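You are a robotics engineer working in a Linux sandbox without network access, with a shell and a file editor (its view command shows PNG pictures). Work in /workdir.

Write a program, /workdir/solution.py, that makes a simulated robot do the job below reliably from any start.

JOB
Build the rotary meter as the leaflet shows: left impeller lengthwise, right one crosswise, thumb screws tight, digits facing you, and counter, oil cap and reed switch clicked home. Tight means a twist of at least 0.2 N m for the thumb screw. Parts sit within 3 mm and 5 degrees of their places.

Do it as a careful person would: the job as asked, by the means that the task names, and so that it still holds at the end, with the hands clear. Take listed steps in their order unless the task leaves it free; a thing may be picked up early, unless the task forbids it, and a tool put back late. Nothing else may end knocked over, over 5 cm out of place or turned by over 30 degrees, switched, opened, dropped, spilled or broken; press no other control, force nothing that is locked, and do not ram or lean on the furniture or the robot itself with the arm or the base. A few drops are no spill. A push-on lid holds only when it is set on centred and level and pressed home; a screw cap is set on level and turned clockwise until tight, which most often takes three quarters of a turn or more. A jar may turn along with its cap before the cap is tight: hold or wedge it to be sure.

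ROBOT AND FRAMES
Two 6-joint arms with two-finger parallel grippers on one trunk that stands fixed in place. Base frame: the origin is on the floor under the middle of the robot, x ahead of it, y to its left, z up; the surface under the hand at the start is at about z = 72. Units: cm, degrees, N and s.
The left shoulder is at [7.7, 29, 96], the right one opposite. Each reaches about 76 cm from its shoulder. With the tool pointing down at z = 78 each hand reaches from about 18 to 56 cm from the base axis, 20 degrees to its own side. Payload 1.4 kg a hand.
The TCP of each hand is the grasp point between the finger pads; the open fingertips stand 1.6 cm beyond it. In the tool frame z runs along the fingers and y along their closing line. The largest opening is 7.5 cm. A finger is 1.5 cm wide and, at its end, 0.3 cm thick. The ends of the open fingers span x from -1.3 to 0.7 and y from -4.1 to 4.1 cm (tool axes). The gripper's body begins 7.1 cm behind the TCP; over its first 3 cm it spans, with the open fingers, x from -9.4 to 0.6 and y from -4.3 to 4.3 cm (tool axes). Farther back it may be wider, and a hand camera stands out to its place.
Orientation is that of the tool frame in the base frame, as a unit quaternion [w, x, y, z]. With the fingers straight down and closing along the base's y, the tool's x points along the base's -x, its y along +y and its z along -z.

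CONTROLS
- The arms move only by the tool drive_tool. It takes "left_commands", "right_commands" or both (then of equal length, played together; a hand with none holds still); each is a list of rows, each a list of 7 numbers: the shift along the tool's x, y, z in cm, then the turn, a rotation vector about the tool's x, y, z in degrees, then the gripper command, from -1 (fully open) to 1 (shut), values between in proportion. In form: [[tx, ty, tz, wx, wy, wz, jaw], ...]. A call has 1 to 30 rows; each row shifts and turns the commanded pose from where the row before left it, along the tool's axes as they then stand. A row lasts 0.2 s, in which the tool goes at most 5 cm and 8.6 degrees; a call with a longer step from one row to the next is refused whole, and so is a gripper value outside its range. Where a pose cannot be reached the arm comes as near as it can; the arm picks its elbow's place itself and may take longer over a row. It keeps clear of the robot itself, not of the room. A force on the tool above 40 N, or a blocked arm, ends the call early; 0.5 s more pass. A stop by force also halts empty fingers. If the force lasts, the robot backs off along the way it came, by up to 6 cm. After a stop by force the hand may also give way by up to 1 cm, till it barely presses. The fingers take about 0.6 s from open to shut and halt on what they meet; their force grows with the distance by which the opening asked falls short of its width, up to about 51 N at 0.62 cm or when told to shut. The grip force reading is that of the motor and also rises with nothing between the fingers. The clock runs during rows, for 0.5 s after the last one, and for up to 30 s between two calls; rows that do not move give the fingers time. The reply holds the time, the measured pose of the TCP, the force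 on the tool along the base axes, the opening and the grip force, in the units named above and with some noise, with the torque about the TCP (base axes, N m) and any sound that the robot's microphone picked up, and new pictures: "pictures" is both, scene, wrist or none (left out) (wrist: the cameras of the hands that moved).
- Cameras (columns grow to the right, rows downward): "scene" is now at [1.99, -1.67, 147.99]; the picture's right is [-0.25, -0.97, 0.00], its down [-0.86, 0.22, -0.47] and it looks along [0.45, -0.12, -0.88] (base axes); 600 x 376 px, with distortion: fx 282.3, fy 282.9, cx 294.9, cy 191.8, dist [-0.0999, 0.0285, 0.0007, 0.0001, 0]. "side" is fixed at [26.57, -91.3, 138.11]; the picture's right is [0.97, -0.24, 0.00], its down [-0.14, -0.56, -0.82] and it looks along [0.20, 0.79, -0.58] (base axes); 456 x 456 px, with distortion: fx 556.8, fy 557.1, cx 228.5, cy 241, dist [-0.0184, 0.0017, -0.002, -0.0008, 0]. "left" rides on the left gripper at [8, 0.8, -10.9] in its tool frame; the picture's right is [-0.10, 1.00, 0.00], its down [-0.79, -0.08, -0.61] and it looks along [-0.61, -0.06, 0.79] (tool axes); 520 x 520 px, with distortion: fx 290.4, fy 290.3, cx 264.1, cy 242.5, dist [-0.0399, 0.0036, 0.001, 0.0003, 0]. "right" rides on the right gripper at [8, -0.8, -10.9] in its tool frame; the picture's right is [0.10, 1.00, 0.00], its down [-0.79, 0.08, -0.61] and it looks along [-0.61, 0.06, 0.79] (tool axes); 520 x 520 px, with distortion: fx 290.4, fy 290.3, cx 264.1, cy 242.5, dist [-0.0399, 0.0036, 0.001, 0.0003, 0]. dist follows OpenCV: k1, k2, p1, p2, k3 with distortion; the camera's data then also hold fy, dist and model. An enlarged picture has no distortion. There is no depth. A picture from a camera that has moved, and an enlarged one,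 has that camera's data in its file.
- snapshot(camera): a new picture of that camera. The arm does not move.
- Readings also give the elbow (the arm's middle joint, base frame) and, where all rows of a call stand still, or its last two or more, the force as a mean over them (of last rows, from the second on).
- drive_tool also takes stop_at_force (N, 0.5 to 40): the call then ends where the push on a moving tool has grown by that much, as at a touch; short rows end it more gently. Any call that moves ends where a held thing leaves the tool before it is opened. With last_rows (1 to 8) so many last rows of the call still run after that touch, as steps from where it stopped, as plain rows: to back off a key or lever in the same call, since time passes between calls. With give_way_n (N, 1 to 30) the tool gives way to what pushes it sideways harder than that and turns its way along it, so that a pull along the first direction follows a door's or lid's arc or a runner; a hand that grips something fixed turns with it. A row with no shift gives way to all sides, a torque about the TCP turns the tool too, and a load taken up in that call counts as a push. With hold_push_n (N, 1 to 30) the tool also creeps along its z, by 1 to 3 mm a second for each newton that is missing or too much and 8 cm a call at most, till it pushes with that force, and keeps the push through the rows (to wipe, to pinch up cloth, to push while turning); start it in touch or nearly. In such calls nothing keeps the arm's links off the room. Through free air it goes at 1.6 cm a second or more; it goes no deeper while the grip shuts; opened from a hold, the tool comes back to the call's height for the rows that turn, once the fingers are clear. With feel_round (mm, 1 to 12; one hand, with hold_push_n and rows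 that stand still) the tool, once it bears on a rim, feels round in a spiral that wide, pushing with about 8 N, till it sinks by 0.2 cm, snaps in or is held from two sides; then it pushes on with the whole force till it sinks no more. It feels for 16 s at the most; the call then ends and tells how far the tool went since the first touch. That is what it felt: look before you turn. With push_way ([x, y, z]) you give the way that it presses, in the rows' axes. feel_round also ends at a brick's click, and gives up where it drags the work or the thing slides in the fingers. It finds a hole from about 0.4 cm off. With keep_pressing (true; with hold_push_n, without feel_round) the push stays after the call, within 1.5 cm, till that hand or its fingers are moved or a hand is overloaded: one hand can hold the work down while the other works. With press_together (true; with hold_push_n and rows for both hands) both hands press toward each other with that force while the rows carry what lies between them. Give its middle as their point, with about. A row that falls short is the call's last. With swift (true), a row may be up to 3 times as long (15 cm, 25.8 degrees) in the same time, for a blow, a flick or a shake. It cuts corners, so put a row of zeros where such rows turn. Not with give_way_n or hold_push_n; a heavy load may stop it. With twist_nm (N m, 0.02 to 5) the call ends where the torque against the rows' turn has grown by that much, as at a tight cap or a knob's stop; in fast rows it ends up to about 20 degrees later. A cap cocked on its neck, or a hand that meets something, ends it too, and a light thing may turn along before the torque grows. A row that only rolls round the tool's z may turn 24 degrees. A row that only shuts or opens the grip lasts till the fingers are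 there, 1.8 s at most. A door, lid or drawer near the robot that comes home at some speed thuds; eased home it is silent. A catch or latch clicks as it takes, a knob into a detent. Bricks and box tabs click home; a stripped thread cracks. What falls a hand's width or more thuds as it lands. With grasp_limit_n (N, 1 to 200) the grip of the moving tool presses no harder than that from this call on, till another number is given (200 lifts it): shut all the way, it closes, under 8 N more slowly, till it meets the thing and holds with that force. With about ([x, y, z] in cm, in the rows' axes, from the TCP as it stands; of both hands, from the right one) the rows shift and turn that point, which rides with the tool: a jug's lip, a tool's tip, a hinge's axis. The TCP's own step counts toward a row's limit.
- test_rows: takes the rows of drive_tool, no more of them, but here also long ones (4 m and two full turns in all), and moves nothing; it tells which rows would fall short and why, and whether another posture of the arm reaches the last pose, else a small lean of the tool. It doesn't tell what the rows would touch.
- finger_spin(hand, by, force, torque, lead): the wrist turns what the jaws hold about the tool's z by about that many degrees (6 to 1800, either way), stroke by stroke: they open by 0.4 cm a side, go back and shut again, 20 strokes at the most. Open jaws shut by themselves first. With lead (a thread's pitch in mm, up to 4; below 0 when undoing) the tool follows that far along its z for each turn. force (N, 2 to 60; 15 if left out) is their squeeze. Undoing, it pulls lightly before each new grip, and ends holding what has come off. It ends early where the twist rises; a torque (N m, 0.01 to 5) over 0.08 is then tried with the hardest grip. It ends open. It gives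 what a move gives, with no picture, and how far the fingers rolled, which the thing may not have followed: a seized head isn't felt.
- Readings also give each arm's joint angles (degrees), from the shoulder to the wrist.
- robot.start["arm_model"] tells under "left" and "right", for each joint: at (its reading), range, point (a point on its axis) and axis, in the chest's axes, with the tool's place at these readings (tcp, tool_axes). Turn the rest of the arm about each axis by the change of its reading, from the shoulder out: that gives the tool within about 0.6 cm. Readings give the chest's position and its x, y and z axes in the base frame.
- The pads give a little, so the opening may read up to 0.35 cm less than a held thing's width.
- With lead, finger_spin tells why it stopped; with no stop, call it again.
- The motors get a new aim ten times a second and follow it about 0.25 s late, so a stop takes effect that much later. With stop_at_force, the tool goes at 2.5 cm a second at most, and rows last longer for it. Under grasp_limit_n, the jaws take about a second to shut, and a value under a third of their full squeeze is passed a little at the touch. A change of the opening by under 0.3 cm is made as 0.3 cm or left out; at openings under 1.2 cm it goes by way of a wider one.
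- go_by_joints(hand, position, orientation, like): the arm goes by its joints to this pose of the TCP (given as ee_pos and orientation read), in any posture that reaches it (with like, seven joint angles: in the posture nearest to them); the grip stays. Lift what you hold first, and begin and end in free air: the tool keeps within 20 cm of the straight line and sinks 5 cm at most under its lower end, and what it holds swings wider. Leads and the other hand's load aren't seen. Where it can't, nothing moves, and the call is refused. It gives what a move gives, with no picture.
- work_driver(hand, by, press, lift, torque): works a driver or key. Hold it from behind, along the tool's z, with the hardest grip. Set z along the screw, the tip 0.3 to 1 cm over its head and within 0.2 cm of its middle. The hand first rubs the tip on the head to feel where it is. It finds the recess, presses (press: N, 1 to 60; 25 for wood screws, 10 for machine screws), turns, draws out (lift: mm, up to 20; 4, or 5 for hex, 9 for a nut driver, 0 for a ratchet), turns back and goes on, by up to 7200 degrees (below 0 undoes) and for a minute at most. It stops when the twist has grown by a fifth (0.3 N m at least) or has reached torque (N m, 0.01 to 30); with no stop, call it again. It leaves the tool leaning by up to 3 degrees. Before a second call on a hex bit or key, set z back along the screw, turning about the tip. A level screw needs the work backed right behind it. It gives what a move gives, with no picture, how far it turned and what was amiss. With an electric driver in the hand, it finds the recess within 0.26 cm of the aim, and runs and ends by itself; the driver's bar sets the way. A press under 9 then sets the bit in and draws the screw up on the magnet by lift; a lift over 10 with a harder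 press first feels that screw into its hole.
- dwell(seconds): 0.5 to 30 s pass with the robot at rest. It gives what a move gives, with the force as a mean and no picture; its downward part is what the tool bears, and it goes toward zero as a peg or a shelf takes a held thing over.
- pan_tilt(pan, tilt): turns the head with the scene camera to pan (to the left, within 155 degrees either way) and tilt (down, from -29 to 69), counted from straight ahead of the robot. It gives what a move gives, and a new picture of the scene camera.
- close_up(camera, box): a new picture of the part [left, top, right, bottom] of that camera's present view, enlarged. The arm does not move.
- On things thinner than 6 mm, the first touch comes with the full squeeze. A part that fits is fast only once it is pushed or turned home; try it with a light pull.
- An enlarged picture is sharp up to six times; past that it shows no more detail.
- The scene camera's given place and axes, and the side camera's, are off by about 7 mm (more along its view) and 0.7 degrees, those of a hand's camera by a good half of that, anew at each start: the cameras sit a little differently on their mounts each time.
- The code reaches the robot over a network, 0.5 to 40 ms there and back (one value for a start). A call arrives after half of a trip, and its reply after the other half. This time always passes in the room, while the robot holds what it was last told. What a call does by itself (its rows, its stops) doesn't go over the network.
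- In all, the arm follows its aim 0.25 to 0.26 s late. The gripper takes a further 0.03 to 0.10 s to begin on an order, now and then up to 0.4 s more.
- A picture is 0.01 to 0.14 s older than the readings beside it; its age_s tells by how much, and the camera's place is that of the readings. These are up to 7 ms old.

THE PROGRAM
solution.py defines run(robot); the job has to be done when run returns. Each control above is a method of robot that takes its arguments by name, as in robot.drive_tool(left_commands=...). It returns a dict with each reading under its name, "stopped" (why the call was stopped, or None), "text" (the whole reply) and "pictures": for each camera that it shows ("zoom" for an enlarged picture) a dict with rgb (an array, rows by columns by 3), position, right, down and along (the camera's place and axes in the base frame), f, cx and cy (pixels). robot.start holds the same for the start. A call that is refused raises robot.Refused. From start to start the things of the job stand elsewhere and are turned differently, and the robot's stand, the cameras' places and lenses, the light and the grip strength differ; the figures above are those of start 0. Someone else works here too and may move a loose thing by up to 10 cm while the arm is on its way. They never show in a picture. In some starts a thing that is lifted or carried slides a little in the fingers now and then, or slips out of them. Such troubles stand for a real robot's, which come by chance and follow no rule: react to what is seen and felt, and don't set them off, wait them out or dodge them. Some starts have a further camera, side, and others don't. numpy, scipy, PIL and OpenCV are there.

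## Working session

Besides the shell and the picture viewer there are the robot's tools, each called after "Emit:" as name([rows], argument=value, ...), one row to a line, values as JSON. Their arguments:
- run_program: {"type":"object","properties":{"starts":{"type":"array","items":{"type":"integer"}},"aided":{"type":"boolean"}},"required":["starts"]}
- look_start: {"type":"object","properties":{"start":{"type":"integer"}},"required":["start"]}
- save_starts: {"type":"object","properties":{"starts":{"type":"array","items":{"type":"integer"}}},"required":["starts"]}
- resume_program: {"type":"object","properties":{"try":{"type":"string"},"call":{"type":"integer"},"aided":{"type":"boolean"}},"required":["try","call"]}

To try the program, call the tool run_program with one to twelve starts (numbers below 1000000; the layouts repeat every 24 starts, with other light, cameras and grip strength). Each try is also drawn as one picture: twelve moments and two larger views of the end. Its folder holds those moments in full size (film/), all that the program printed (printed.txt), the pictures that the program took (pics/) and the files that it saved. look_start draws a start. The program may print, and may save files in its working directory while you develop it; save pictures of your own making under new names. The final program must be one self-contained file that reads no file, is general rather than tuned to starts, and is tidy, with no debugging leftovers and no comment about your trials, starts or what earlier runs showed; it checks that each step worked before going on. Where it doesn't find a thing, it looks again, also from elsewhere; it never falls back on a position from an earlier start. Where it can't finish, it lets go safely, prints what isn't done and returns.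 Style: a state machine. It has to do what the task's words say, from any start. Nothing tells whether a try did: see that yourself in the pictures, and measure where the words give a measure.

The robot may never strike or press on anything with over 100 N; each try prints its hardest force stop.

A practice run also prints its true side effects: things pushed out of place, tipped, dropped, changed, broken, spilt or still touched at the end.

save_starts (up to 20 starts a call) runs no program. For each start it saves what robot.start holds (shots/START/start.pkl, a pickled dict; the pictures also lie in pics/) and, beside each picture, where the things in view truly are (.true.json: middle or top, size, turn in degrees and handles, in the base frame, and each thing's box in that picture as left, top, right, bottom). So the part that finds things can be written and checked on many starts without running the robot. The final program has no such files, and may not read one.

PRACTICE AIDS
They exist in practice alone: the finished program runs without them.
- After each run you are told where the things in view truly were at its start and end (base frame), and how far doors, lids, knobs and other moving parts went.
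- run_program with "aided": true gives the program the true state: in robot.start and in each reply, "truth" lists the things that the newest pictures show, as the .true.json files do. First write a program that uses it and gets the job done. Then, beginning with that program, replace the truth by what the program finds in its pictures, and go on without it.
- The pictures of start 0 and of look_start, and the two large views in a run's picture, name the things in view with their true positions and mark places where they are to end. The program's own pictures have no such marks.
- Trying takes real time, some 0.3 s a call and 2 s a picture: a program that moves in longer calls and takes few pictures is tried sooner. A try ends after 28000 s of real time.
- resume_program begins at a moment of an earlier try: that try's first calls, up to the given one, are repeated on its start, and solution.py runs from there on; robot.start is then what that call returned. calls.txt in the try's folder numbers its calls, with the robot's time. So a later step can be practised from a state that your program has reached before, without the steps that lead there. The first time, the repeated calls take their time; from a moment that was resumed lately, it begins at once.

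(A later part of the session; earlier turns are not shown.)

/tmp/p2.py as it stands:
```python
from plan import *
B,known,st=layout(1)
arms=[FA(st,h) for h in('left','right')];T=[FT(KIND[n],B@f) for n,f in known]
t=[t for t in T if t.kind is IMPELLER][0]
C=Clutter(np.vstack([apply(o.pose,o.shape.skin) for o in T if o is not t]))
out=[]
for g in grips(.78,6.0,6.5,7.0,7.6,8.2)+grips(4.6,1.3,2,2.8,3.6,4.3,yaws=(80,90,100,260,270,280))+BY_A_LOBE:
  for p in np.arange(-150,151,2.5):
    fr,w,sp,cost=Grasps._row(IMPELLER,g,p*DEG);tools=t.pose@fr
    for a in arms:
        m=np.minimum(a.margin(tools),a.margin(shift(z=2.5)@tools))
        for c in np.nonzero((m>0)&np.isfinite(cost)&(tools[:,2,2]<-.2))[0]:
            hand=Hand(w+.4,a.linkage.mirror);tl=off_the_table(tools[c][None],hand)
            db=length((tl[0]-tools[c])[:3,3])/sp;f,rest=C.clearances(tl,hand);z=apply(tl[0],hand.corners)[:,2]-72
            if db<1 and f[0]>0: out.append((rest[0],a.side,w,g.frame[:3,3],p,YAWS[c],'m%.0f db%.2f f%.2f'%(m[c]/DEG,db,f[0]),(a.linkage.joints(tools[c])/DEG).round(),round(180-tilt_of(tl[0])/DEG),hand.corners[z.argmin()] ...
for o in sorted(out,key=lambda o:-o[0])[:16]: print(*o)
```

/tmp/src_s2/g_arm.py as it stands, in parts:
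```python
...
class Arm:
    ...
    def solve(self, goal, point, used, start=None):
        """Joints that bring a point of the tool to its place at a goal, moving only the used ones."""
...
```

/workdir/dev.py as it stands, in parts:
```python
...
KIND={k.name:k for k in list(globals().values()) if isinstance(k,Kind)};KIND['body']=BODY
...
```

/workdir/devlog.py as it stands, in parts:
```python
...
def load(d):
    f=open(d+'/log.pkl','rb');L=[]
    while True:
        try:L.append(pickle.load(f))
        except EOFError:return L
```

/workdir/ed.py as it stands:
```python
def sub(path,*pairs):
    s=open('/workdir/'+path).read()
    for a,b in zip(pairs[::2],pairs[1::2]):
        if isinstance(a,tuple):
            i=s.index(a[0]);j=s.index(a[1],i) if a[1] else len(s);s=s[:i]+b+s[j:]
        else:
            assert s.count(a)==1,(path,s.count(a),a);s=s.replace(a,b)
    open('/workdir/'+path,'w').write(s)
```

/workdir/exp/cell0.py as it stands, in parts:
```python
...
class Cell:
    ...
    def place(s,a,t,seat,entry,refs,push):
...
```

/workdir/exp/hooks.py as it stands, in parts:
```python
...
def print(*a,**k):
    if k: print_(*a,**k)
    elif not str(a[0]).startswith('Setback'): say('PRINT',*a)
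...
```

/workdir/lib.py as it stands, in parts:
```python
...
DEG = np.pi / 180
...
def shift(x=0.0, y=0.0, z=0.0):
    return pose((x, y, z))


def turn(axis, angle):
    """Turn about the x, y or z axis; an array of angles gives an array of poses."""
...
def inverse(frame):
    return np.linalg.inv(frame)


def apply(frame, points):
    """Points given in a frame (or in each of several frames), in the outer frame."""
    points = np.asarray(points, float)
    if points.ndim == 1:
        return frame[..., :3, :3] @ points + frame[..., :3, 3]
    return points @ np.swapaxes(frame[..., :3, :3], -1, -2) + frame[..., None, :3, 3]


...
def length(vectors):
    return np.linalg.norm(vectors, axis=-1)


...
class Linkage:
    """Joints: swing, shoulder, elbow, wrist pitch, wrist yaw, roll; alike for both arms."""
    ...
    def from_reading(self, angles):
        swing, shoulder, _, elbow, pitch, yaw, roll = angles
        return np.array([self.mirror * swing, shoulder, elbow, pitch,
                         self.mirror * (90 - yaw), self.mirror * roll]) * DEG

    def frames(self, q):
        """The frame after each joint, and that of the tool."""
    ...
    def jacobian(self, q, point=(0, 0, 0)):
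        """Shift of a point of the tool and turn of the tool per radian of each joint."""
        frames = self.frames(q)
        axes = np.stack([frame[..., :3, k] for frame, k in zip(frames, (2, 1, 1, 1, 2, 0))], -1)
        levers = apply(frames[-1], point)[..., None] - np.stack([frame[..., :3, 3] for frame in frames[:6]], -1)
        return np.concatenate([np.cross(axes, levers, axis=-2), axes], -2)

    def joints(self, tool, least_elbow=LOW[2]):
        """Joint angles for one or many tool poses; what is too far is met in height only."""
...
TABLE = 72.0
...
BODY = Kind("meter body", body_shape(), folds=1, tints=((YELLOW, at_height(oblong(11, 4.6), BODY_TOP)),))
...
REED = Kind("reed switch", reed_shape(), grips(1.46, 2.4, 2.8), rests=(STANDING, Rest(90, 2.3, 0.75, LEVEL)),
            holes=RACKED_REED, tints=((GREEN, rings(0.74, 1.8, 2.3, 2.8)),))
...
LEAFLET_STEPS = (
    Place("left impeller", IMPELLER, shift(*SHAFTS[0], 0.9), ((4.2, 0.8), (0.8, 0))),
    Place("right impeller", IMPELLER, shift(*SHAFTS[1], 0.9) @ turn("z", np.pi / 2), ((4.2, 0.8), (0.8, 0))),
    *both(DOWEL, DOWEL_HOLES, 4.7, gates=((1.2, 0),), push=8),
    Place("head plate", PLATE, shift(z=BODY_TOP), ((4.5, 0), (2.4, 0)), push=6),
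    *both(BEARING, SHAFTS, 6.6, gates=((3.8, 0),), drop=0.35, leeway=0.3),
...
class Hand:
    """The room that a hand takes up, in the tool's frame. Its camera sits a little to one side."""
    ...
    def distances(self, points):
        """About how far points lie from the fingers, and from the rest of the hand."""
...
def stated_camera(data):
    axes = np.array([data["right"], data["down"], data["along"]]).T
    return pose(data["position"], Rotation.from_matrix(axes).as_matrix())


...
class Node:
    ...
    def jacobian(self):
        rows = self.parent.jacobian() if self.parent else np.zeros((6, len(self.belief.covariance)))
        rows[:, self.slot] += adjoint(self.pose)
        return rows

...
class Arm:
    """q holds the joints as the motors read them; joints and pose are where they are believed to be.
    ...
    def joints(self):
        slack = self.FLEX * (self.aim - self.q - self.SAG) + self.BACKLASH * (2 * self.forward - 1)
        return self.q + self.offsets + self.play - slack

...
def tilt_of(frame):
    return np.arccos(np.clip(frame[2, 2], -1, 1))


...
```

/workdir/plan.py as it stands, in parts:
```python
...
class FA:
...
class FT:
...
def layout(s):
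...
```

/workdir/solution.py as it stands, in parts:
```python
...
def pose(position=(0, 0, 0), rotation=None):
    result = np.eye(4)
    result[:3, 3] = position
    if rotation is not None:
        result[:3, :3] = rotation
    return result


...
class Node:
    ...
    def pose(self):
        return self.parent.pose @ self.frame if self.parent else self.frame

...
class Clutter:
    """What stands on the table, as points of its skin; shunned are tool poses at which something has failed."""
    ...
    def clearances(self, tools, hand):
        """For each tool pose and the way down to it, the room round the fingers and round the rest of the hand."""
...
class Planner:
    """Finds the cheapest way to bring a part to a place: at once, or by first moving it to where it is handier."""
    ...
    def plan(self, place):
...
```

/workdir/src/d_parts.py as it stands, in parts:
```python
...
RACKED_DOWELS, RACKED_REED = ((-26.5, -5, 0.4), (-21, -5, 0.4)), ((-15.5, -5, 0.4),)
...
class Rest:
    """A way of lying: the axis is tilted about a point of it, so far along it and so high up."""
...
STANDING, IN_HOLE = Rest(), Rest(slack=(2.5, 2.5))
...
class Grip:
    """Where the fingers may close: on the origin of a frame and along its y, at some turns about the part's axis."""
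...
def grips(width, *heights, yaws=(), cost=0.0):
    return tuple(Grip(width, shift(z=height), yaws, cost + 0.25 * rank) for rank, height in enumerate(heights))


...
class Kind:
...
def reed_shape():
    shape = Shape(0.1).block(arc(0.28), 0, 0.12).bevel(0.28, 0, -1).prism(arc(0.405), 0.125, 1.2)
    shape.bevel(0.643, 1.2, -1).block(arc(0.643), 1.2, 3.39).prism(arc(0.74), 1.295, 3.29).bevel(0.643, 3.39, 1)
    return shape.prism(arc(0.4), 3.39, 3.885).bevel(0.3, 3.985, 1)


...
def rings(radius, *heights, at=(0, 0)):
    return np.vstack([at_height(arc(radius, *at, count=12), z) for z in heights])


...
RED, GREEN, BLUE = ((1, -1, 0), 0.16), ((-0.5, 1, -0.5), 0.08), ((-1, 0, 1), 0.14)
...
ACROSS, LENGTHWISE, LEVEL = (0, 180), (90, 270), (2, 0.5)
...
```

View /workdir/runs/037_start179/film/10_1402s.png

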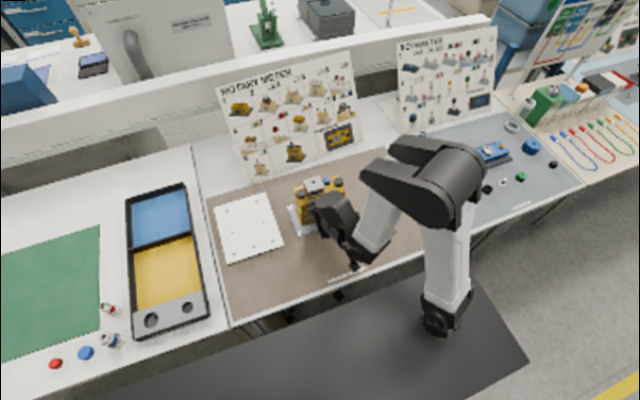

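```bash
cd /workdir && cat src/b_kin.py; grep -n "REED = " -A8 src/d_parts.py; cat > f1.py <<'EOF'
from lib import *
import pickle,json,glob
np.set_printoptions(precision=1,suppress=True,linewidth=170)
st=pickle.load(open('shots/11/start.pkl','rb'))
L=Linkage(st,'right')
q0=L.from_reading(st['right_joint angles'])
mount=inverse(L.tool(q0))@stated_camera(st['pictures']['right'])
meter=shift(46.5,-20.5,TABLE)@turn('z',-90*DEG)
pts=np.vstack([apply(meter,BODY.shape.skin)]+[apply(meter@p.frame,p.kind.shape.skin) for p in LEAFLET_STEPS if p.kind is not REED])
tau=Arm.HALF_BAND*Arm.STIFFNESS
for n in (734,736,741,747,752,763,765,772,779,791,800,809,818,828):
    try:d=json.load(open('runs/037_start179/pics/%d_zoom.json'%n))
    except Exception: continue
    tool=stated_camera(d)@inverse(mount)
    for dz in (0,-2):
        t=shift(z=dz)@tool;q=L.joints(t);J=L.jacobian(q);A=np.linalg.inv(J.T)[:3]*tau
        way=np.sign(np.linalg.solve(J,[0,0,-1,0,0,0]))
        worst=max(length(A@np.array(s)) for s in itertools.product((-1,1),repeat=6))
        f,r=Hand(3.5,L.mirror).distances(apply(inverse(t),pts))
        print(n,dz,'tcp',t[:3,3],'q',q/DEG,'down %.0f j2 %.0f worst %.0f'%(length(A@way),length(A[:,1]),worst),'fingers %.1f rest %.1f cam %.1f'%(f.min(),r.min(),apply(t,Hand(3.5,L.mirror).corners)[:,2].min()-TABLE),'wrist',L.frames(q)[3][:3,3])
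EOF
./py f1.py
```

```text
# ---------------------------------------------------------------------------
# Kinematics of one arm
# ---------------------------------------------------------------------------

class Linkage:
    """Joints: swing, shoulder, elbow, wrist pitch, wrist yaw, roll; alike for both arms."""

    SHOULDER, UPPER, FORE, FORE_SIDE, WRIST, HAND, CRANK = 2.0, 26.4, 24.5, 6.0, 7.39, 16.64, 4.4
    TOOL = pose((HAND, 0, -CRANK), [[0, 0, 1], [0, 1, 0], [-1, 0, 0]])
    LOW = np.array([-140, -80, 24, -84, -82, -113]) * DEG
    HIGH = np.array([140, 110, 165, 84, 82, 113]) * DEG
    BEYOND = np.array([5, 5, 6, 3.5, 5, 4.5]) * DEG     # so far the aims may lie outside that working range
    STRETCHED = 55 * DEG                                # with a straighter elbow, friction reads as a large force

    def __init__(self, start, side):
        chest = pose(start["chest position"], np.array(start["chest axes"]).T)
        points = apply(chest, start["arm_model"][side]["point"])
        self.base = np.r_[points[0, :2], points[1, 2]]
        self.mirror = 1 if side == "right" else -1

    def from_reading(self, angles):
        swing, shoulder, _, elbow, pitch, yaw, roll = angles
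        return np.array([self.mirror * swing, shoulder, elbow, pitch,
                         self.mirror * (90 - yaw), self.mirror * roll]) * DEG

    def frames(self, q):
        """The frame after each joint, and that of the tool."""
        q = np.moveaxis(np.asarray(q), -1, 0)
        links = (pose(self.base) @ turn("z", q[0]),
                 shift(self.SHOULDER) @ turn("y", q[1]),
                 shift(z=self.UPPER) @ turn("y", q[2] - np.pi / 2),
                 shift(self.FORE, 0, self.FORE_SIDE) @ turn("y", q[3]),
                 shift(self.WRIST) @ turn("z", q[4]),
                 turn("x", q[5]),
                 self.TOOL)
        return list(itertools.accumulate(links, np.matmul))

    def tool(self, q):
        return self.frames(q)[-1]

    def jacobian(self, q, point=(0, 0, 0)):
        """Shift of a point of the tool and turn of the tool per radian of each joint."""
        frames = self.frames(q)
        axes = np.stack([frame[..., :3, k] for frame, k in zip(frames, (2, 1, 1, 1, 2, 0))], -1)
        levers = apply(frames[-1], point)[..., None] - np.stack([frame[..., :3, 3] for frame in frames[:6]], -1)
        return np.concatenate([np.cross(axes, levers, axis=-2), axes], -2)

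    def joints(self, tool, least_elbow=LOW[2]):
        """Joint angles for one or many tool poses; what is too far is met in height only."""
        hand = tool @ inverse(self.TOOL)
        wrist = hand[..., :3, 3] - self.base
        swing = np.arctan2(wrist[..., 1], wrist[..., 0])
        local = turn("z", -swing) @ hand
        yaw = np.arcsin(np.clip(local[..., 1, 0], -1, 1))
        dip = np.arctan2(-local[..., 2, 0], local[..., 0, 0])
        roll = np.arctan2(-local[..., 1, 2], local[..., 1, 1])
        out = np.hypot(wrist[..., 0], wrist[..., 1]) - self.SHOULDER - self.WRIST * np.cos(dip)
        up = wrist[..., 2] + self.WRIST * np.sin(dip)
        fore = np.hypot(self.FORE, self.FORE_SIDE)
        least_bend = least_elbow - 1e-4 - np.arctan2(self.FORE_SIDE, self.FORE)
        longest = self.UPPER ** 2 + fore ** 2 + 2 * self.UPPER * fore * np.cos(least_bend)
        out = np.minimum(out, np.sqrt(np.maximum(longest - up ** 2, 0)))
        bend = np.arccos(np.clip((out ** 2 + up ** 2 - self.UPPER ** 2 - fore ** 2)
                                 / (2 * self.UPPER * fore), -1, 1))
        shoulder = np.arctan2(out, up) - np.arctan2(fore * np.sin(bend), self.UPPER + fore * np.cos(bend))
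        elbow = bend + np.arctan2(self.FORE_SIDE, self.FORE)
        return np.stack([swing, shoulder, elbow, dip + np.pi / 2 - shoulder - elbow, yaw, roll], -1)

    def margin(self, q):
        """How far the joints are from the nearest end of their working range."""
        return np.minimum(q - self.LOW, self.HIGH - q).min(-1)


15:RACKED_DOWELS, RACKED_REED = ((-26.5, -5, 0.4), (-21, -5, 0.4)), ((-15.5, -5, 0.4),)
16-TEETH = 32
17-LOWER_RIM, UPPER_RIM, NO_RIM = (True, False), (False, True), (False, False)
18-
19-
20-class Rest:
21-    """A way of lying: the axis is tilted about a point of it, so far along it and so high up."""
22-
23-    def __init__(self, tilt=0.0, along=0.0, height=0.0, slack=(0.5, 0.5), roll=0):
--
235:REED = Kind("reed switch", reed_shape(), grips(1.46, 2.4, 2.8), rests=(STANDING, Rest(90, 2.3, 0.75, LEVEL)),
236-            holes=RACKED_REED, tints=((GREEN, rings(0.74, 1.8, 2.3, 2.8)),))
237-
238-
239-@dataclass(eq=False)
240-class Place:
241-    """Where a part is to go, in the frame of the meter's body."""
242-
243-    name: str
734 0 tcp [ 39.6 -18.9  79. ] q [ 25.7  23.1 157.6 -56.6 -19.2  13.2] down 21 j2 18 worst 21 fingers 0.8 rest 6.7 cam 4.5 wrist [ 22.3 -22.2  95.7]
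734 -2 tcp [ 39.6 -18.9  77. ] q [ 25.7  30.4 157.2 -63.5 -19.2  13.2] down 21 j2 18 worst 21 fingers 0.2 rest 5.7 cam 2.5 wrist [ 22.3 -22.2  93.7]
736 0 tcp [ 39.8 -18.9  79.3] q [ 25.7  23.1 157.5 -57.3 -18.6   9.4] down 21 j2 18 worst 21 fingers 0.7 rest 6.8 cam 4.6 wrist [ 22.3 -22.2  95.7]
736 -2 tcp [ 39.8 -18.9  77.3] q [ 25.7  30.3 157.1 -64.1 -18.6   9.4] down 20 j2 17 worst 21 fingers 0.0 rest 5.7 cam 2.6 wrist [ 22.3 -22.2  93.7]
741 0 tcp [ 39.4 -18.9  78.3] q [ 27.   29.2 159.6 -68.1 -20.4   7.4] down 21 j2 19 worst 22 fingers 0.6 rest 7.1 cam 2.9 wrist [ 21.2 -22.3  93.9]
741 -2 tcp [ 39.4 -18.9  76.3] q [ 27.   36.8 158.7 -74.8 -20.4   7.4] down 21 j2 18 worst 21 fingers 0.1 rest 6.2 cam 0.9 wrist [ 21.2 -22.3  91.9]
747 0 tcp [ 39.5 -19.1  78.7] q [ 26.9  32.  161.2 -76.1 -20.2   4.9] down 23 j2 19 worst 23 fingers 0.6 rest 7.7 cam 2.4 wrist [ 20.5 -22.7  93.2]
747 -2 tcp [ 39.5 -19.1  76.7] q [ 26.9  39.9 160.  -82.8 -20.2   4.9] down 22 j2 19 worst 22 fingers 0.1 rest 6.8 cam 0.4 wrist [ 20.5 -22.7  91.2]
752 0 tcp [ 39.5 -19.2  78.7] q [ 26.8  32.1 161.2 -76.2 -19.8   3. ] down 22 j2 19 worst 23 fingers 0.6 rest 7.7 cam 2.4 wrist [ 20.5 -22.7  93.1]
752 -2 tcp [ 39.5 -19.2  76.7] q [ 26.8  40.  160.  -82.9 -19.8   3. ] down 22 j2 19 worst 22 fingers 0.1 rest 6.8 cam 0.4 wrist [ 20.5 -22.7  91.1]
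763 0 tcp [ 39.5 -19.1  80.5] q [ 24.5  15.  154.4 -40.8 -18.5  18. ] down 18 j2 16 worst 20 fingers 1.5 rest 7.0 cam 7.1 wrist [ 23.5 -22.1  98.5]
763 -2 tcp [ 39.5 -19.1  78.5] q [ 24.5  21.4 154.9 -47.6 -18.5  18. ] down 17 j2 17 worst 20 fingers 0.6 rest 5.8 cam 5.1 wrist [ 23.5 -22.1  96.5]
765 0 tcp [ 39.6 -18.9  78.8] q [ 24.6  20.6 154.5 -46.3 -18.5  19.5] down 18 j2 16 worst 20 fingers 0.7 rest 5.9 cam 5.4 wrist [ 23.6 -22.   96.8]
765 -2 tcp [ 39.6 -18.9  76.8] q [ 24.6  27.2 154.5 -52.8 -18.5  19.5] down 19 j2 16 worst 20 fingers 0.2 rest 4.7 cam 3.4 wrist [ 23.6 -22.   94.8]
772 0 tcp [ 39.3 -19.3  80.5] q [ 21.8  17.  159.2 -53.  -10.9   9.2] down 19 j2 18 worst 21 fingers 1.5 rest 7.5 cam 6.1 wrist [ 22.1 -23.6  97.2]
772 -2 tcp [ 39.3 -19.3  78.5] q [ 21.8  24.4 159.2 -60.4 -10.9   9.2] down 21 j2 18 worst 21 fingers 0.6 rest 6.4 cam 4.1 wrist [ 22.1 -23.6  95.2]
779 0 tcp [ 39.6 -19.1  79.1] q [ 21.8  23.5 159.2 -60.5 -10.4   9.3] down 21 j2 18 worst 21 fingers 0.6 rest 6.6 cam 4.4 wrist [ 22.1 -23.6  95.5]
779 -2 tcp [ 39.6 -19.1  77.1] q [ 21.8  31.  158.7 -67.6 -10.4   9.3] down 21 j2 18 worst 21 fingers 0.0 rest 5.5 cam 2.4 wrist [ 22.1 -23.6  93.5]
791 0 tcp [ 39.6 -19.   79. ] q [ 21.6  20.2 156.  -49.6 -10.1  10.4] down 18 j2 17 worst 20 fingers 0.6 rest 5.8 cam 5.5 wrist [ 23.4 -23.1  96.7]
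791 -2 tcp [ 39.6 -19.   77. ] q [ 21.6  27.1 155.9 -56.4 -10.1  10.4] down 20 j2 17 worst 20 fingers 0.0 rest 4.6 cam 3.5 wrist [ 23.4 -23.1  94.7]
800 0 tcp [ 39.6 -19.   78.9] q [ 21.5  20.2 155.7 -48.8 -10.2  11.2] down 18 j2 17 worst 20 fingers 0.6 rest 5.7 cam 5.5 wrist [ 23.5 -23.1  96.8]
800 -2 tcp [ 39.6 -19.   76.9] q [ 21.5  27.  155.6 -55.5 -10.2  11.2] down 20 j2 17 worst 20 fingers 0.1 rest 4.5 cam 3.5 wrist [ 23.5 -23.1  94.8]
809 0 tcp [ 39.6 -19.1  78.9] q [ 22.   20.4 155.9 -49.4 -11.6  11.6] down 18 j2 17 worst 20 fingers 0.7 rest 5.8 cam 5.4 wrist [ 23.4 -23.   96.7]
809 -2 tcp [ 39.6 -19.1  76.9] q [ 22.   27.3 155.8 -56.1 -11.6  11.6] down 20 j2 17 worst 20 fingers 0.1 rest 4.6 cam 3.4 wrist [ 23.4 -23.   94.7]
818 0 tcp [ 39.5 -19.   78.9] q [ 22.3  20.3 155.9 -49.  -11.7  11.8] down 18 j2 17 worst 20 fingers 0.7 rest 5.9 cam 5.5 wrist [ 23.4 -22.9  96.7]
818 -2 tcp [ 39.5 -19.   76.9] q [ 22.3  27.1 155.8 -55.8 -11.7  11.8] down 20 j2 17 worst 20 fingers 0.1 rest 4.7 cam 3.5 wrist [ 23.4 -22.9  94.7]
828 0 tcp [ 39.6 -19.   78.9] q [ 22.3  20.3 155.7 -48.9 -12.1  12.4] down 18 j2 17 worst 20 fingers 0.6 rest 5.8 cam 5.5 wrist [ 23.4 -22.9  96.7]
828 -2 tcp [ 39.6 -19.   76.9] q [ 22.3  27.2 155.6 -55.7 -12.1  12.4] down 20 j2 17 worst 20 fingers 0.1 rest 4.6 cam 3.5 wrist [ 23.4 -22.9  94.7]
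```

```bash
cd /workdir; grep -n "def body_shape" -A22 solution.py; grep -n "skin" -B1 -A3 src/c_shape.py | head -70; grep -n "^FINGER\|^PINCH" -A2 solution.py; grep -n "class Grip" -A28 solution.py; grep -n "^def grips" -A4 solution.py; cat p2.py | head -40; cat plan.py | head -40
```

```text
391:def body_shape():
392-    shape = Shape(0.25).prism(CASE, 0.1, BODY_TOP).prism(oblong(16.7, 10.93), 0, 0.1, rims=UPPER_RIM)
393-    meet = np.arccos(1.6 / 2.41) / DEG
394-    chamber = arc(2.41, 1.6, 0, meet - 180, 180 - meet, 60)[:-1]
395-    shape.mark(np.vstack([chamber, -chamber]), BODY_TOP)
396-    drilled(shape, BODY_TOP, (0.31, SCREW_HOLES), (0.39, DOWEL_HOLES))
397-    drilled(shape, 0.15, (0.58, itertools.product((-7.78, 7.78), (-4.8, 4.8))))
398-    for x in (-4.18, 4.18):
399-        shape.mark(oblong(2.9, 2.3, x=x, y=3.24), 2.95, FRONT)
400-    port = arc(2.0, 0, 3.13)
401-    return shape.prism(port, -5.17, 5.17, FRONT, rims=NO_RIM).mark(arc(1.49, 0, 3.13), 5.17, FRONT)
402-
403-
404-def impeller_shape():
405-    roll = np.exp(1j * np.linspace(0, np.pi / 2, 20, endpoint=False))
406-    lobe, waist = 5 * roll - roll ** 5, 1j * (3 * roll + roll ** -3)[::2]
407-    cycloid = np.r_[lobe, waist, -lobe, -waist] * 0.386 * np.exp(-1j * np.pi / 4)
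408-    outline = np.c_[cycloid.real, cycloid.imag]
409-    shape = Shape(0.12).wall(outline - 0.025 * unit(outline), 0.8, 4.87).block(oblong(2.4, 1.5), 0.8, 4.87)
410-    shape.block(arc(1.1, -1.2), 0.8, 4.87).block(arc(1.1, 1.2), 0.8, 4.87)
411-    return shape.prism(arc(0.395), 4.87, 9.32).mark(arc(0.25), 9.47).prism(arc(0.395), 0, 0.8, rims=NO_RIM)
412-
413-
1-# ---------------------------------------------------------------------------
2:# Shapes: edges to match in pictures, convex solids that hide things, skin points to keep clear of
3-# ---------------------------------------------------------------------------
4-
5-def arc(radius, x=0.0, y=0.0, start=0.0, end=360.0, count=36):
--
38-        self.corners = np.zeros((0, 3))
39:        self.skin = np.zeros((0, 3))
40-        self.core = np.zeros((0, 3))        # points well inside
41-        self.middle, self.radius = np.zeros(3), 0.0
42-
--
64-        lid = [at_height(middle + (rim[::2] - middle) * k / rings, top) for k in range(1, rings)]
65:        self.skin = np.vstack([self.skin, apply(frame, np.vstack([at_height(rim, z) for z in levels] + lid))])
66-        return self.solid(apply(frame, np.vstack([at_height(outline[::2], z) for z in (bottom, top)])))
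67-
68-    def wall(self, outline, bottom, top, frame=np.eye(4), rims=(True, True)):
594:PINCH = np.array([0.0, 0.0, 1.0])       # the point between the pads, in the tool's frame, that takes a part
595:FINGER = np.array([                     # cross-sections of a finger: z, back edge, inner face, outer face
596-    (1.6, -0.51, 0.0, 0.285), (-1.06, -2.82, 0.06, 0.77), (-2.8, -4.42, 0.2, 1.47),
597-    (-4.3, -6.5, 0.2, 2.1), (-5.0, -9.4, 0.2, 2.3), (-7.1, -9.4, 0.2, 2.3)])
598:FINGER_FRONT = 0.645
599-
600-
341:class Grip:
342-    """Where the fingers may close: on the origin of a frame and along its y, at some turns about the part's axis."""
343-
344-    width: float
345-    frame: np.ndarray
346-    yaws: tuple = ()        # any, if none are given
347-    cost: float = 0.0
348-    pitches: range = range(-140, 141, 5)
349-    advance: float = 0.0    # so far the open fingers go on along the part's axis before they close
350-
351-    def span(self, skew):
352-        """The width of the part between fingers that stand askew to it."""
353-        return self.width + 2.8 * abs(np.tan(skew))
354-
355-
356-def grips(width, *heights, yaws=(), cost=0.0):
357-    return tuple(Grip(width, shift(z=height), yaws, cost + 0.25 * rank) for rank, height in enumerate(heights))
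358-
359-
360-@dataclass
361-class Lever:
362-    """A push from the side, near one end, swings a long part about a pivot."""
363-
364-    end: tuple
365-    pivot: tuple
366-    half_width: float
367-
368-
369-@dataclass(eq=False)
356:def grips(width, *heights, yaws=(), cost=0.0):
357-    return tuple(Grip(width, shift(z=height), yaws, cost + 0.25 * rank) for rank, height in enumerate(heights))
358-
359-
360-@dataclass
from plan import *
def rng(P,C):
    G=P.grasps;n=len(PITCHES);o=[]
    for a,c in zip('LR',C):
        m=c.min(1).reshape(-1,n)
        for g,row in enumerate(m):
            f=np.isfinite(row)
            if f.any(): o.append('%s%d[%d..%d n%d %.1f@%d]'%(a,g,PITCHES[f][0],PITCHES[f][-1],f.sum(),row.min(),PITCHES[row.argmin()]))
    return ' '.join(o)
for s,i in eval(sys.argv[1]):
    B,known,st=layout(s);arms=[FA(st,h) for h in('left','right')];T=[FT(KIND[n],B@f) for n,f in known]
    for pl in LEAFLET_STEPS[:i]:
        t=min([t for t in T if t.kind is pl.kind and not t.built],key=lambda t:tilt_of(t.pose));t.pose=B@pl.frame;t.built=True
    pl=LEAFLET_STEPS[i]
    for t in [t for t in T if t.kind is pl.kind and not t.built]:
        P=Planner(arms,Clutter(np.vstack([apply(o.pose,o.shape.skin) for o in T if o is not t])),B,t);m=apply(t.pose,t.shape.middle)
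        if np.min(P.taking)<1.5 and tilt_of(t.pose)<.3 and t.kind is not PLATE: continue
        print(s,pl.kind.name,'at',m.round(),'body',apply(inverse(B),m).round(),'r',[int(length((m-a.linkage.base)[:2])) for a in arms],'top',t.pose[:3,2].round(1),'yaw %d'%(yaw_of(t.pose)/DEG));print('   take',rng(P,P.taking));print('   set',rng(P,P._costs_at(pl)))
from dev import *
import os
class FA:
    def __init__(s,st,h): s.linkage=s.nominal=Linkage(st,h);s.side=h;s.offsets=np.zeros(6)
    margin=Arm.margin;strength=Arm.strength;_strain=Arm._strain;MOST_STRAIN=Arm.MOST_STRAIN;STIFFNESS=Arm.STIFFNESS
class FT:
    def __init__(s,k,T): s.kind=k;s.shape=k.shape;s.pose=T;s.built=False
def layout(s):
    fn=f'/workdir/lay/lay{s}.pkl'
    if s>11:
        d=glob.glob(f'runs/01[56]_start{s}')[0];return (*pickle.load(open(glob.glob(d+'/lay*.pkl')[0],'rb')),load(d)[0][3])
    if not os.path.exists(fn):
        p=surveyed(s);known=[(BODY,np.eye(4)),(RACK,np.eye(4)),(NEIGHBOURS,np.eye(4))]
        known.append((LEAFLET,Search(p,p.T,FIGURE).finds(Patch((12,20,0),(16,10),(STANDING,),range(-10,11,10)))[0].frame))
        for t in p.truth:
            if t['name'] not in KIND: continue
            k=KIND[t['name']];c=apply(inverse(p.B),t['centre'])
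            if t['tilt']<10: f=inverse(p.B)@pose([*t['centre'][:2],t['foot_top_z'][0]])@turn('z',t['yaw']*DEG)
            else: f=Search(p,p.T,k).finds(Patch((*c[:2],0),(1,1),k.rests),lambda f:abs(tilt_of(f.frame)/DEG-t['tilt'])<10)[0].frame
            known.append((k,f))
        pickle.dump((p.B,[(k.name,f) for k,f in known],load(p.dir)[0][3]),open(fn,'wb'));surveyed.cache_clear()
    return pickle.load(open(fn,'rb'))
def check(s,B,known,st):
    arms=[FA(st,h) for h in('left','right')];T=[FT(KIND[n],B@f) for n,f in known];out=[];t0=time.time()
    for pl in LEAFLET_STEPS:
        if pl.thread:
            t=min([t for t in T if t.kind is SCREW],key=lambda t:length((t.pose-B@pl.frame)[:3,3]))
            p,sw=plan_strokes(arms,Clutter(np.vstack([apply(o.pose,o.shape.skin) for o in T if o is not t])),B,t,pl)
            out.append('T %s%.1f p%d sw%d'%(p.arm.side[0].upper(),p.cost,180-tilt_of(p.part.pose@p.grasp)/DEG,sw/DEG+.5));continue
        for i in range(4):
            P=[Planner(arms,Clutter(np.vstack([apply(o.pose,o.shape.skin) for o in T if o is not t])),B,t).plan(pl) for t in T if t.kind is pl.kind and not t.built]
            if not P: out.append('NONE '+pl.kind.name);break
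            p=min(P,key=lambda p:p.cost)
            tool=B@p.place.frame@p.spin@p.grasp
            out.append('%s %s%.1f p%d/%d%s'%(pl.kind.name.split()[-1][:3]+(' w%.1f h%.2f'%(p.grip.width,p.grip.frame[2,3]) if pl.kind is COUNTER else ''),p.arm.side[0].upper(),p.cost,180-tilt_of(p.part.pose@p.grasp)/DEG,180-tilt_of(tool)/DEG,'' if p.place is pl else ' ->'+p.place.name if p.sweep is None else ' SHOVE %d'%(gap_between(p.part.pose,B@p.place.frame)[5]/DEG)))
            p.part.pose=B@p.place.frame
            if p.place is pl: p.part.built=True;break
    print(s,'%.0fs'%(time.time()-t0),'|'.join(out),flush=True)
if __name__=='__main__':
    for s in map(int,sys.argv[1:]): check(s,*layout(s))
```

```bash
cd /workdir && cat > /tmp/e.py <<'EOF'
from ed import sub
sub('src/d_parts.py',
'''REED = Kind("reed switch", reed_shape(), grips(1.46, 2.4, 2.8), rests=(STANDING, Rest(90, 2.3, 0.75, LEVEL)),
            holes=RACKED_REED, tints=((GREEN, rings(0.74, 1.8, 2.3, 2.8)),))
''',
'''BY_THE_TIPS = Grip(1.46, shift(-0.4, 0, 2.4), cost=2.5, pitches=range(40, 66, 5))    # with something close behind it
REED = Kind("reed switch", reed_shape(), (*grips(1.46, 2.4, 2.8), BY_THE_TIPS), holes=RACKED_REED,
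            rests=(STANDING, Rest(90, 2.3, 0.75, LEVEL)), tints=((GREEN, rings(0.74, 1.8, 2.3, 2.8)),))
''')
EOF
PYTHONPATH=/workdir python3 /tmp/e.py && python3 build.py && awk 'length>120' solution.py; grep -n "BY_THE_TIPS\|\.grips\b" solution.py
cat > f2.py <<'EOF'
from plan import *
def show(tag,st,B,reed,fixed):
    arms=[FA(st,h) for h in('left','right')]
    pts=np.vstack([apply(B@f,KIND[n].shape.skin) for n,f in fixed]+[apply(B@p.frame,p.kind.shape.skin) for p in LEAFLET_STEPS if p.kind is not REED])
    C=Clutter(pts);t=FT(REED,reed)
    for i in range(3):
        p=Planner(arms,C,B,t).plan(LEAFLET_STEPS[-1]);tool=t.pose@p.grasp
        room=C.clearances(tool[None],Hand(1.86,p.arm.linkage.mirror))
        print(tag,p.arm.side,'cost %.1f'%p.cost,'TIPS' if p.grip is BY_THE_TIPS else 'usual','tilt %d'%(180-tilt_of(tool)/DEG),p.place.name,'room %.2f %.1f'%(room[0][0],room[1][0]),(p.arm.linkage.joints(tool)/DEG).round(),flush=True)
        t.pose=B@p.place.frame
        if p.place is LEAFLET_STEPS[-1] or not np.isfinite(p.cost):break
if sys.argv[1]=='a':
    B,known,st=layout(11)
    for x,y in((40.5,-19.5),(40.6,-19.5),(40.4,-19.5),(40.5,-20.5),(40.2,-19.5),(41.6,-14.3)): show((x,y),st,shift(46.5,-20.5,TABLE)@turn('z',-90*DEG),shift(x,y,TABLE),known[:4])
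else:
    for s in (8,10,15,0,3,5,6,9):
        B,known,st=layout(s);show(s,st,B,B@[f for n,f in known if n==REED.name][0],known[:4])
EOF
(timeout 100 ./py f2.py a > /tmp/a.txt 2>&1 &) ; timeout 100 ./py f2.py b; sleep 1; cat /tmp/a.txt
```

```text
539:BY_THE_TIPS = Grip(1.46, shift(-0.4, 0, 2.4), cost=2.5, pitches=range(40, 66, 5))    # with something close behind it
540:REED = Kind("reed switch", reed_shape(), (*grips(1.46, 2.4, 2.8), BY_THE_TIPS), holes=RACKED_REED,
1479:        rows = [self._row(kind, grip, pitch * DEG) for grip in kind.grips for pitch in grip.pitches]
1480:        self.frames, self.grips, self.spare, self.costs = map(np.array, zip(*rows))
1632:        hand = Hand(self.grasps.grips[row].span(self.skew) + 2 * LEAST_ROOM, self.arms[side].linkage.mirror)
1680:    plan = Plan(totals.min(), arms[side], screw, grasp, access.grasps.grips[row], place, spin)
1735:            yield Plan(cost, self.arms[side], self.part, sweep[0], SPOT.grips[0], place, np.eye(4), sweep=sweep)
1778:        return Plan(total.min(), self.arms[side], self.part, self.grasps.frames[row, first], self.grasps.grips[row],
8 right cost 8.5 usual tilt 23 reed switch room 0.10 0.5 [ 41.  71.  56.  54. -23. -64.]
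10 right cost 15.7 usual tilt 40 mat room 2.59 -1.0 [ 30.  69.  60.  12. -10.  12.]
10 left cost 5.0 usual tilt 25 reed switch room 1.14 1.4 [-20.  45. 113.  27. -25. -79.]
(40.5, -19.5) right cost 5.3 TIPS tilt 40 reed switch room 0.32 1.7 [ 22.  26. 144. -28. -14.  17.]
(40.6, -19.5) right cost 5.6 TIPS tilt 40 reed switch room 0.26 1.6 [ 22.  26. 144. -28. -14.  17.]
(40.4, -19.5) right cost 4.2 usual tilt 45 reed switch room 0.17 2.1 [ 23.  27. 148. -37. -16.  17.]
(40.5, -20.5) right cost 5.5 TIPS tilt 40 reed switch room 0.28 1.7 [ 20.  26. 145. -29. -13.  16.]
(40.2, -19.5) right cost 2.7 usual tilt 45 reed switch room 0.32 2.3 [ 23.  26. 148. -37. -16.  17.]
(41.6, -14.3) right cost 2.0 usual tilt 45 reed switch room 0.66 1.9 [ 37.  34. 124.   0. -40.  58.]
```

```bash
cd /workdir && cp solution.py sol_v5.py && diff sol_v4.py sol_v5.py; sed -i 's/(8,10,15,0,3,5,6,9)/(0,3,5,6,9,15)/' f2.py; (timeout 400 ./py f2.py b > /tmp/b.txt 2>&1 &) ; sleep 20; cat /tmp/b.txt
```

```text
539,540c539,541
< REED = Kind("reed switch", reed_shape(), grips(1.46, 2.4, 2.8), rests=(STANDING, Rest(90, 2.3, 0.75, LEVEL)),
<             holes=RACKED_REED, tints=((GREEN, rings(0.74, 1.8, 2.3, 2.8)),))
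---
> BY_THE_TIPS = Grip(1.46, shift(-0.4, 0, 2.4), cost=2.5, pitches=range(40, 66, 5))    # with something close behind it
> REED = Kind("reed switch", reed_shape(), (*grips(1.46, 2.4, 2.8), BY_THE_TIPS), holes=RACKED_REED,
>             rests=(STANDING, Rest(90, 2.3, 0.75, LEVEL)), tints=((GREEN, rings(0.74, 1.8, 2.3, 2.8)),))
0 right cost 1.0 usual tilt 15 reed switch room 0.54 2.1 [43. 51. 82. 32.  1. -3.]
3 right cost 0.9 usual tilt 25 reed switch room 2.33 3.1 [ 28.  47.  92.  19.  13. -29.]
5 left cost 1.8 usual tilt 45 reed switch room 1.42 2.4 [-25.  42. 111.  -4. -34.  42.]
6 left cost 2.1 usual tilt 45 reed switch room 0.59 1.9 [-52.  38. 123. -25.  10. -10.]
9 left cost 3.6 usual tilt 50 reed switch room 0.34 1.5 [ -8.  29. 147. -33.  36. -38.]
```

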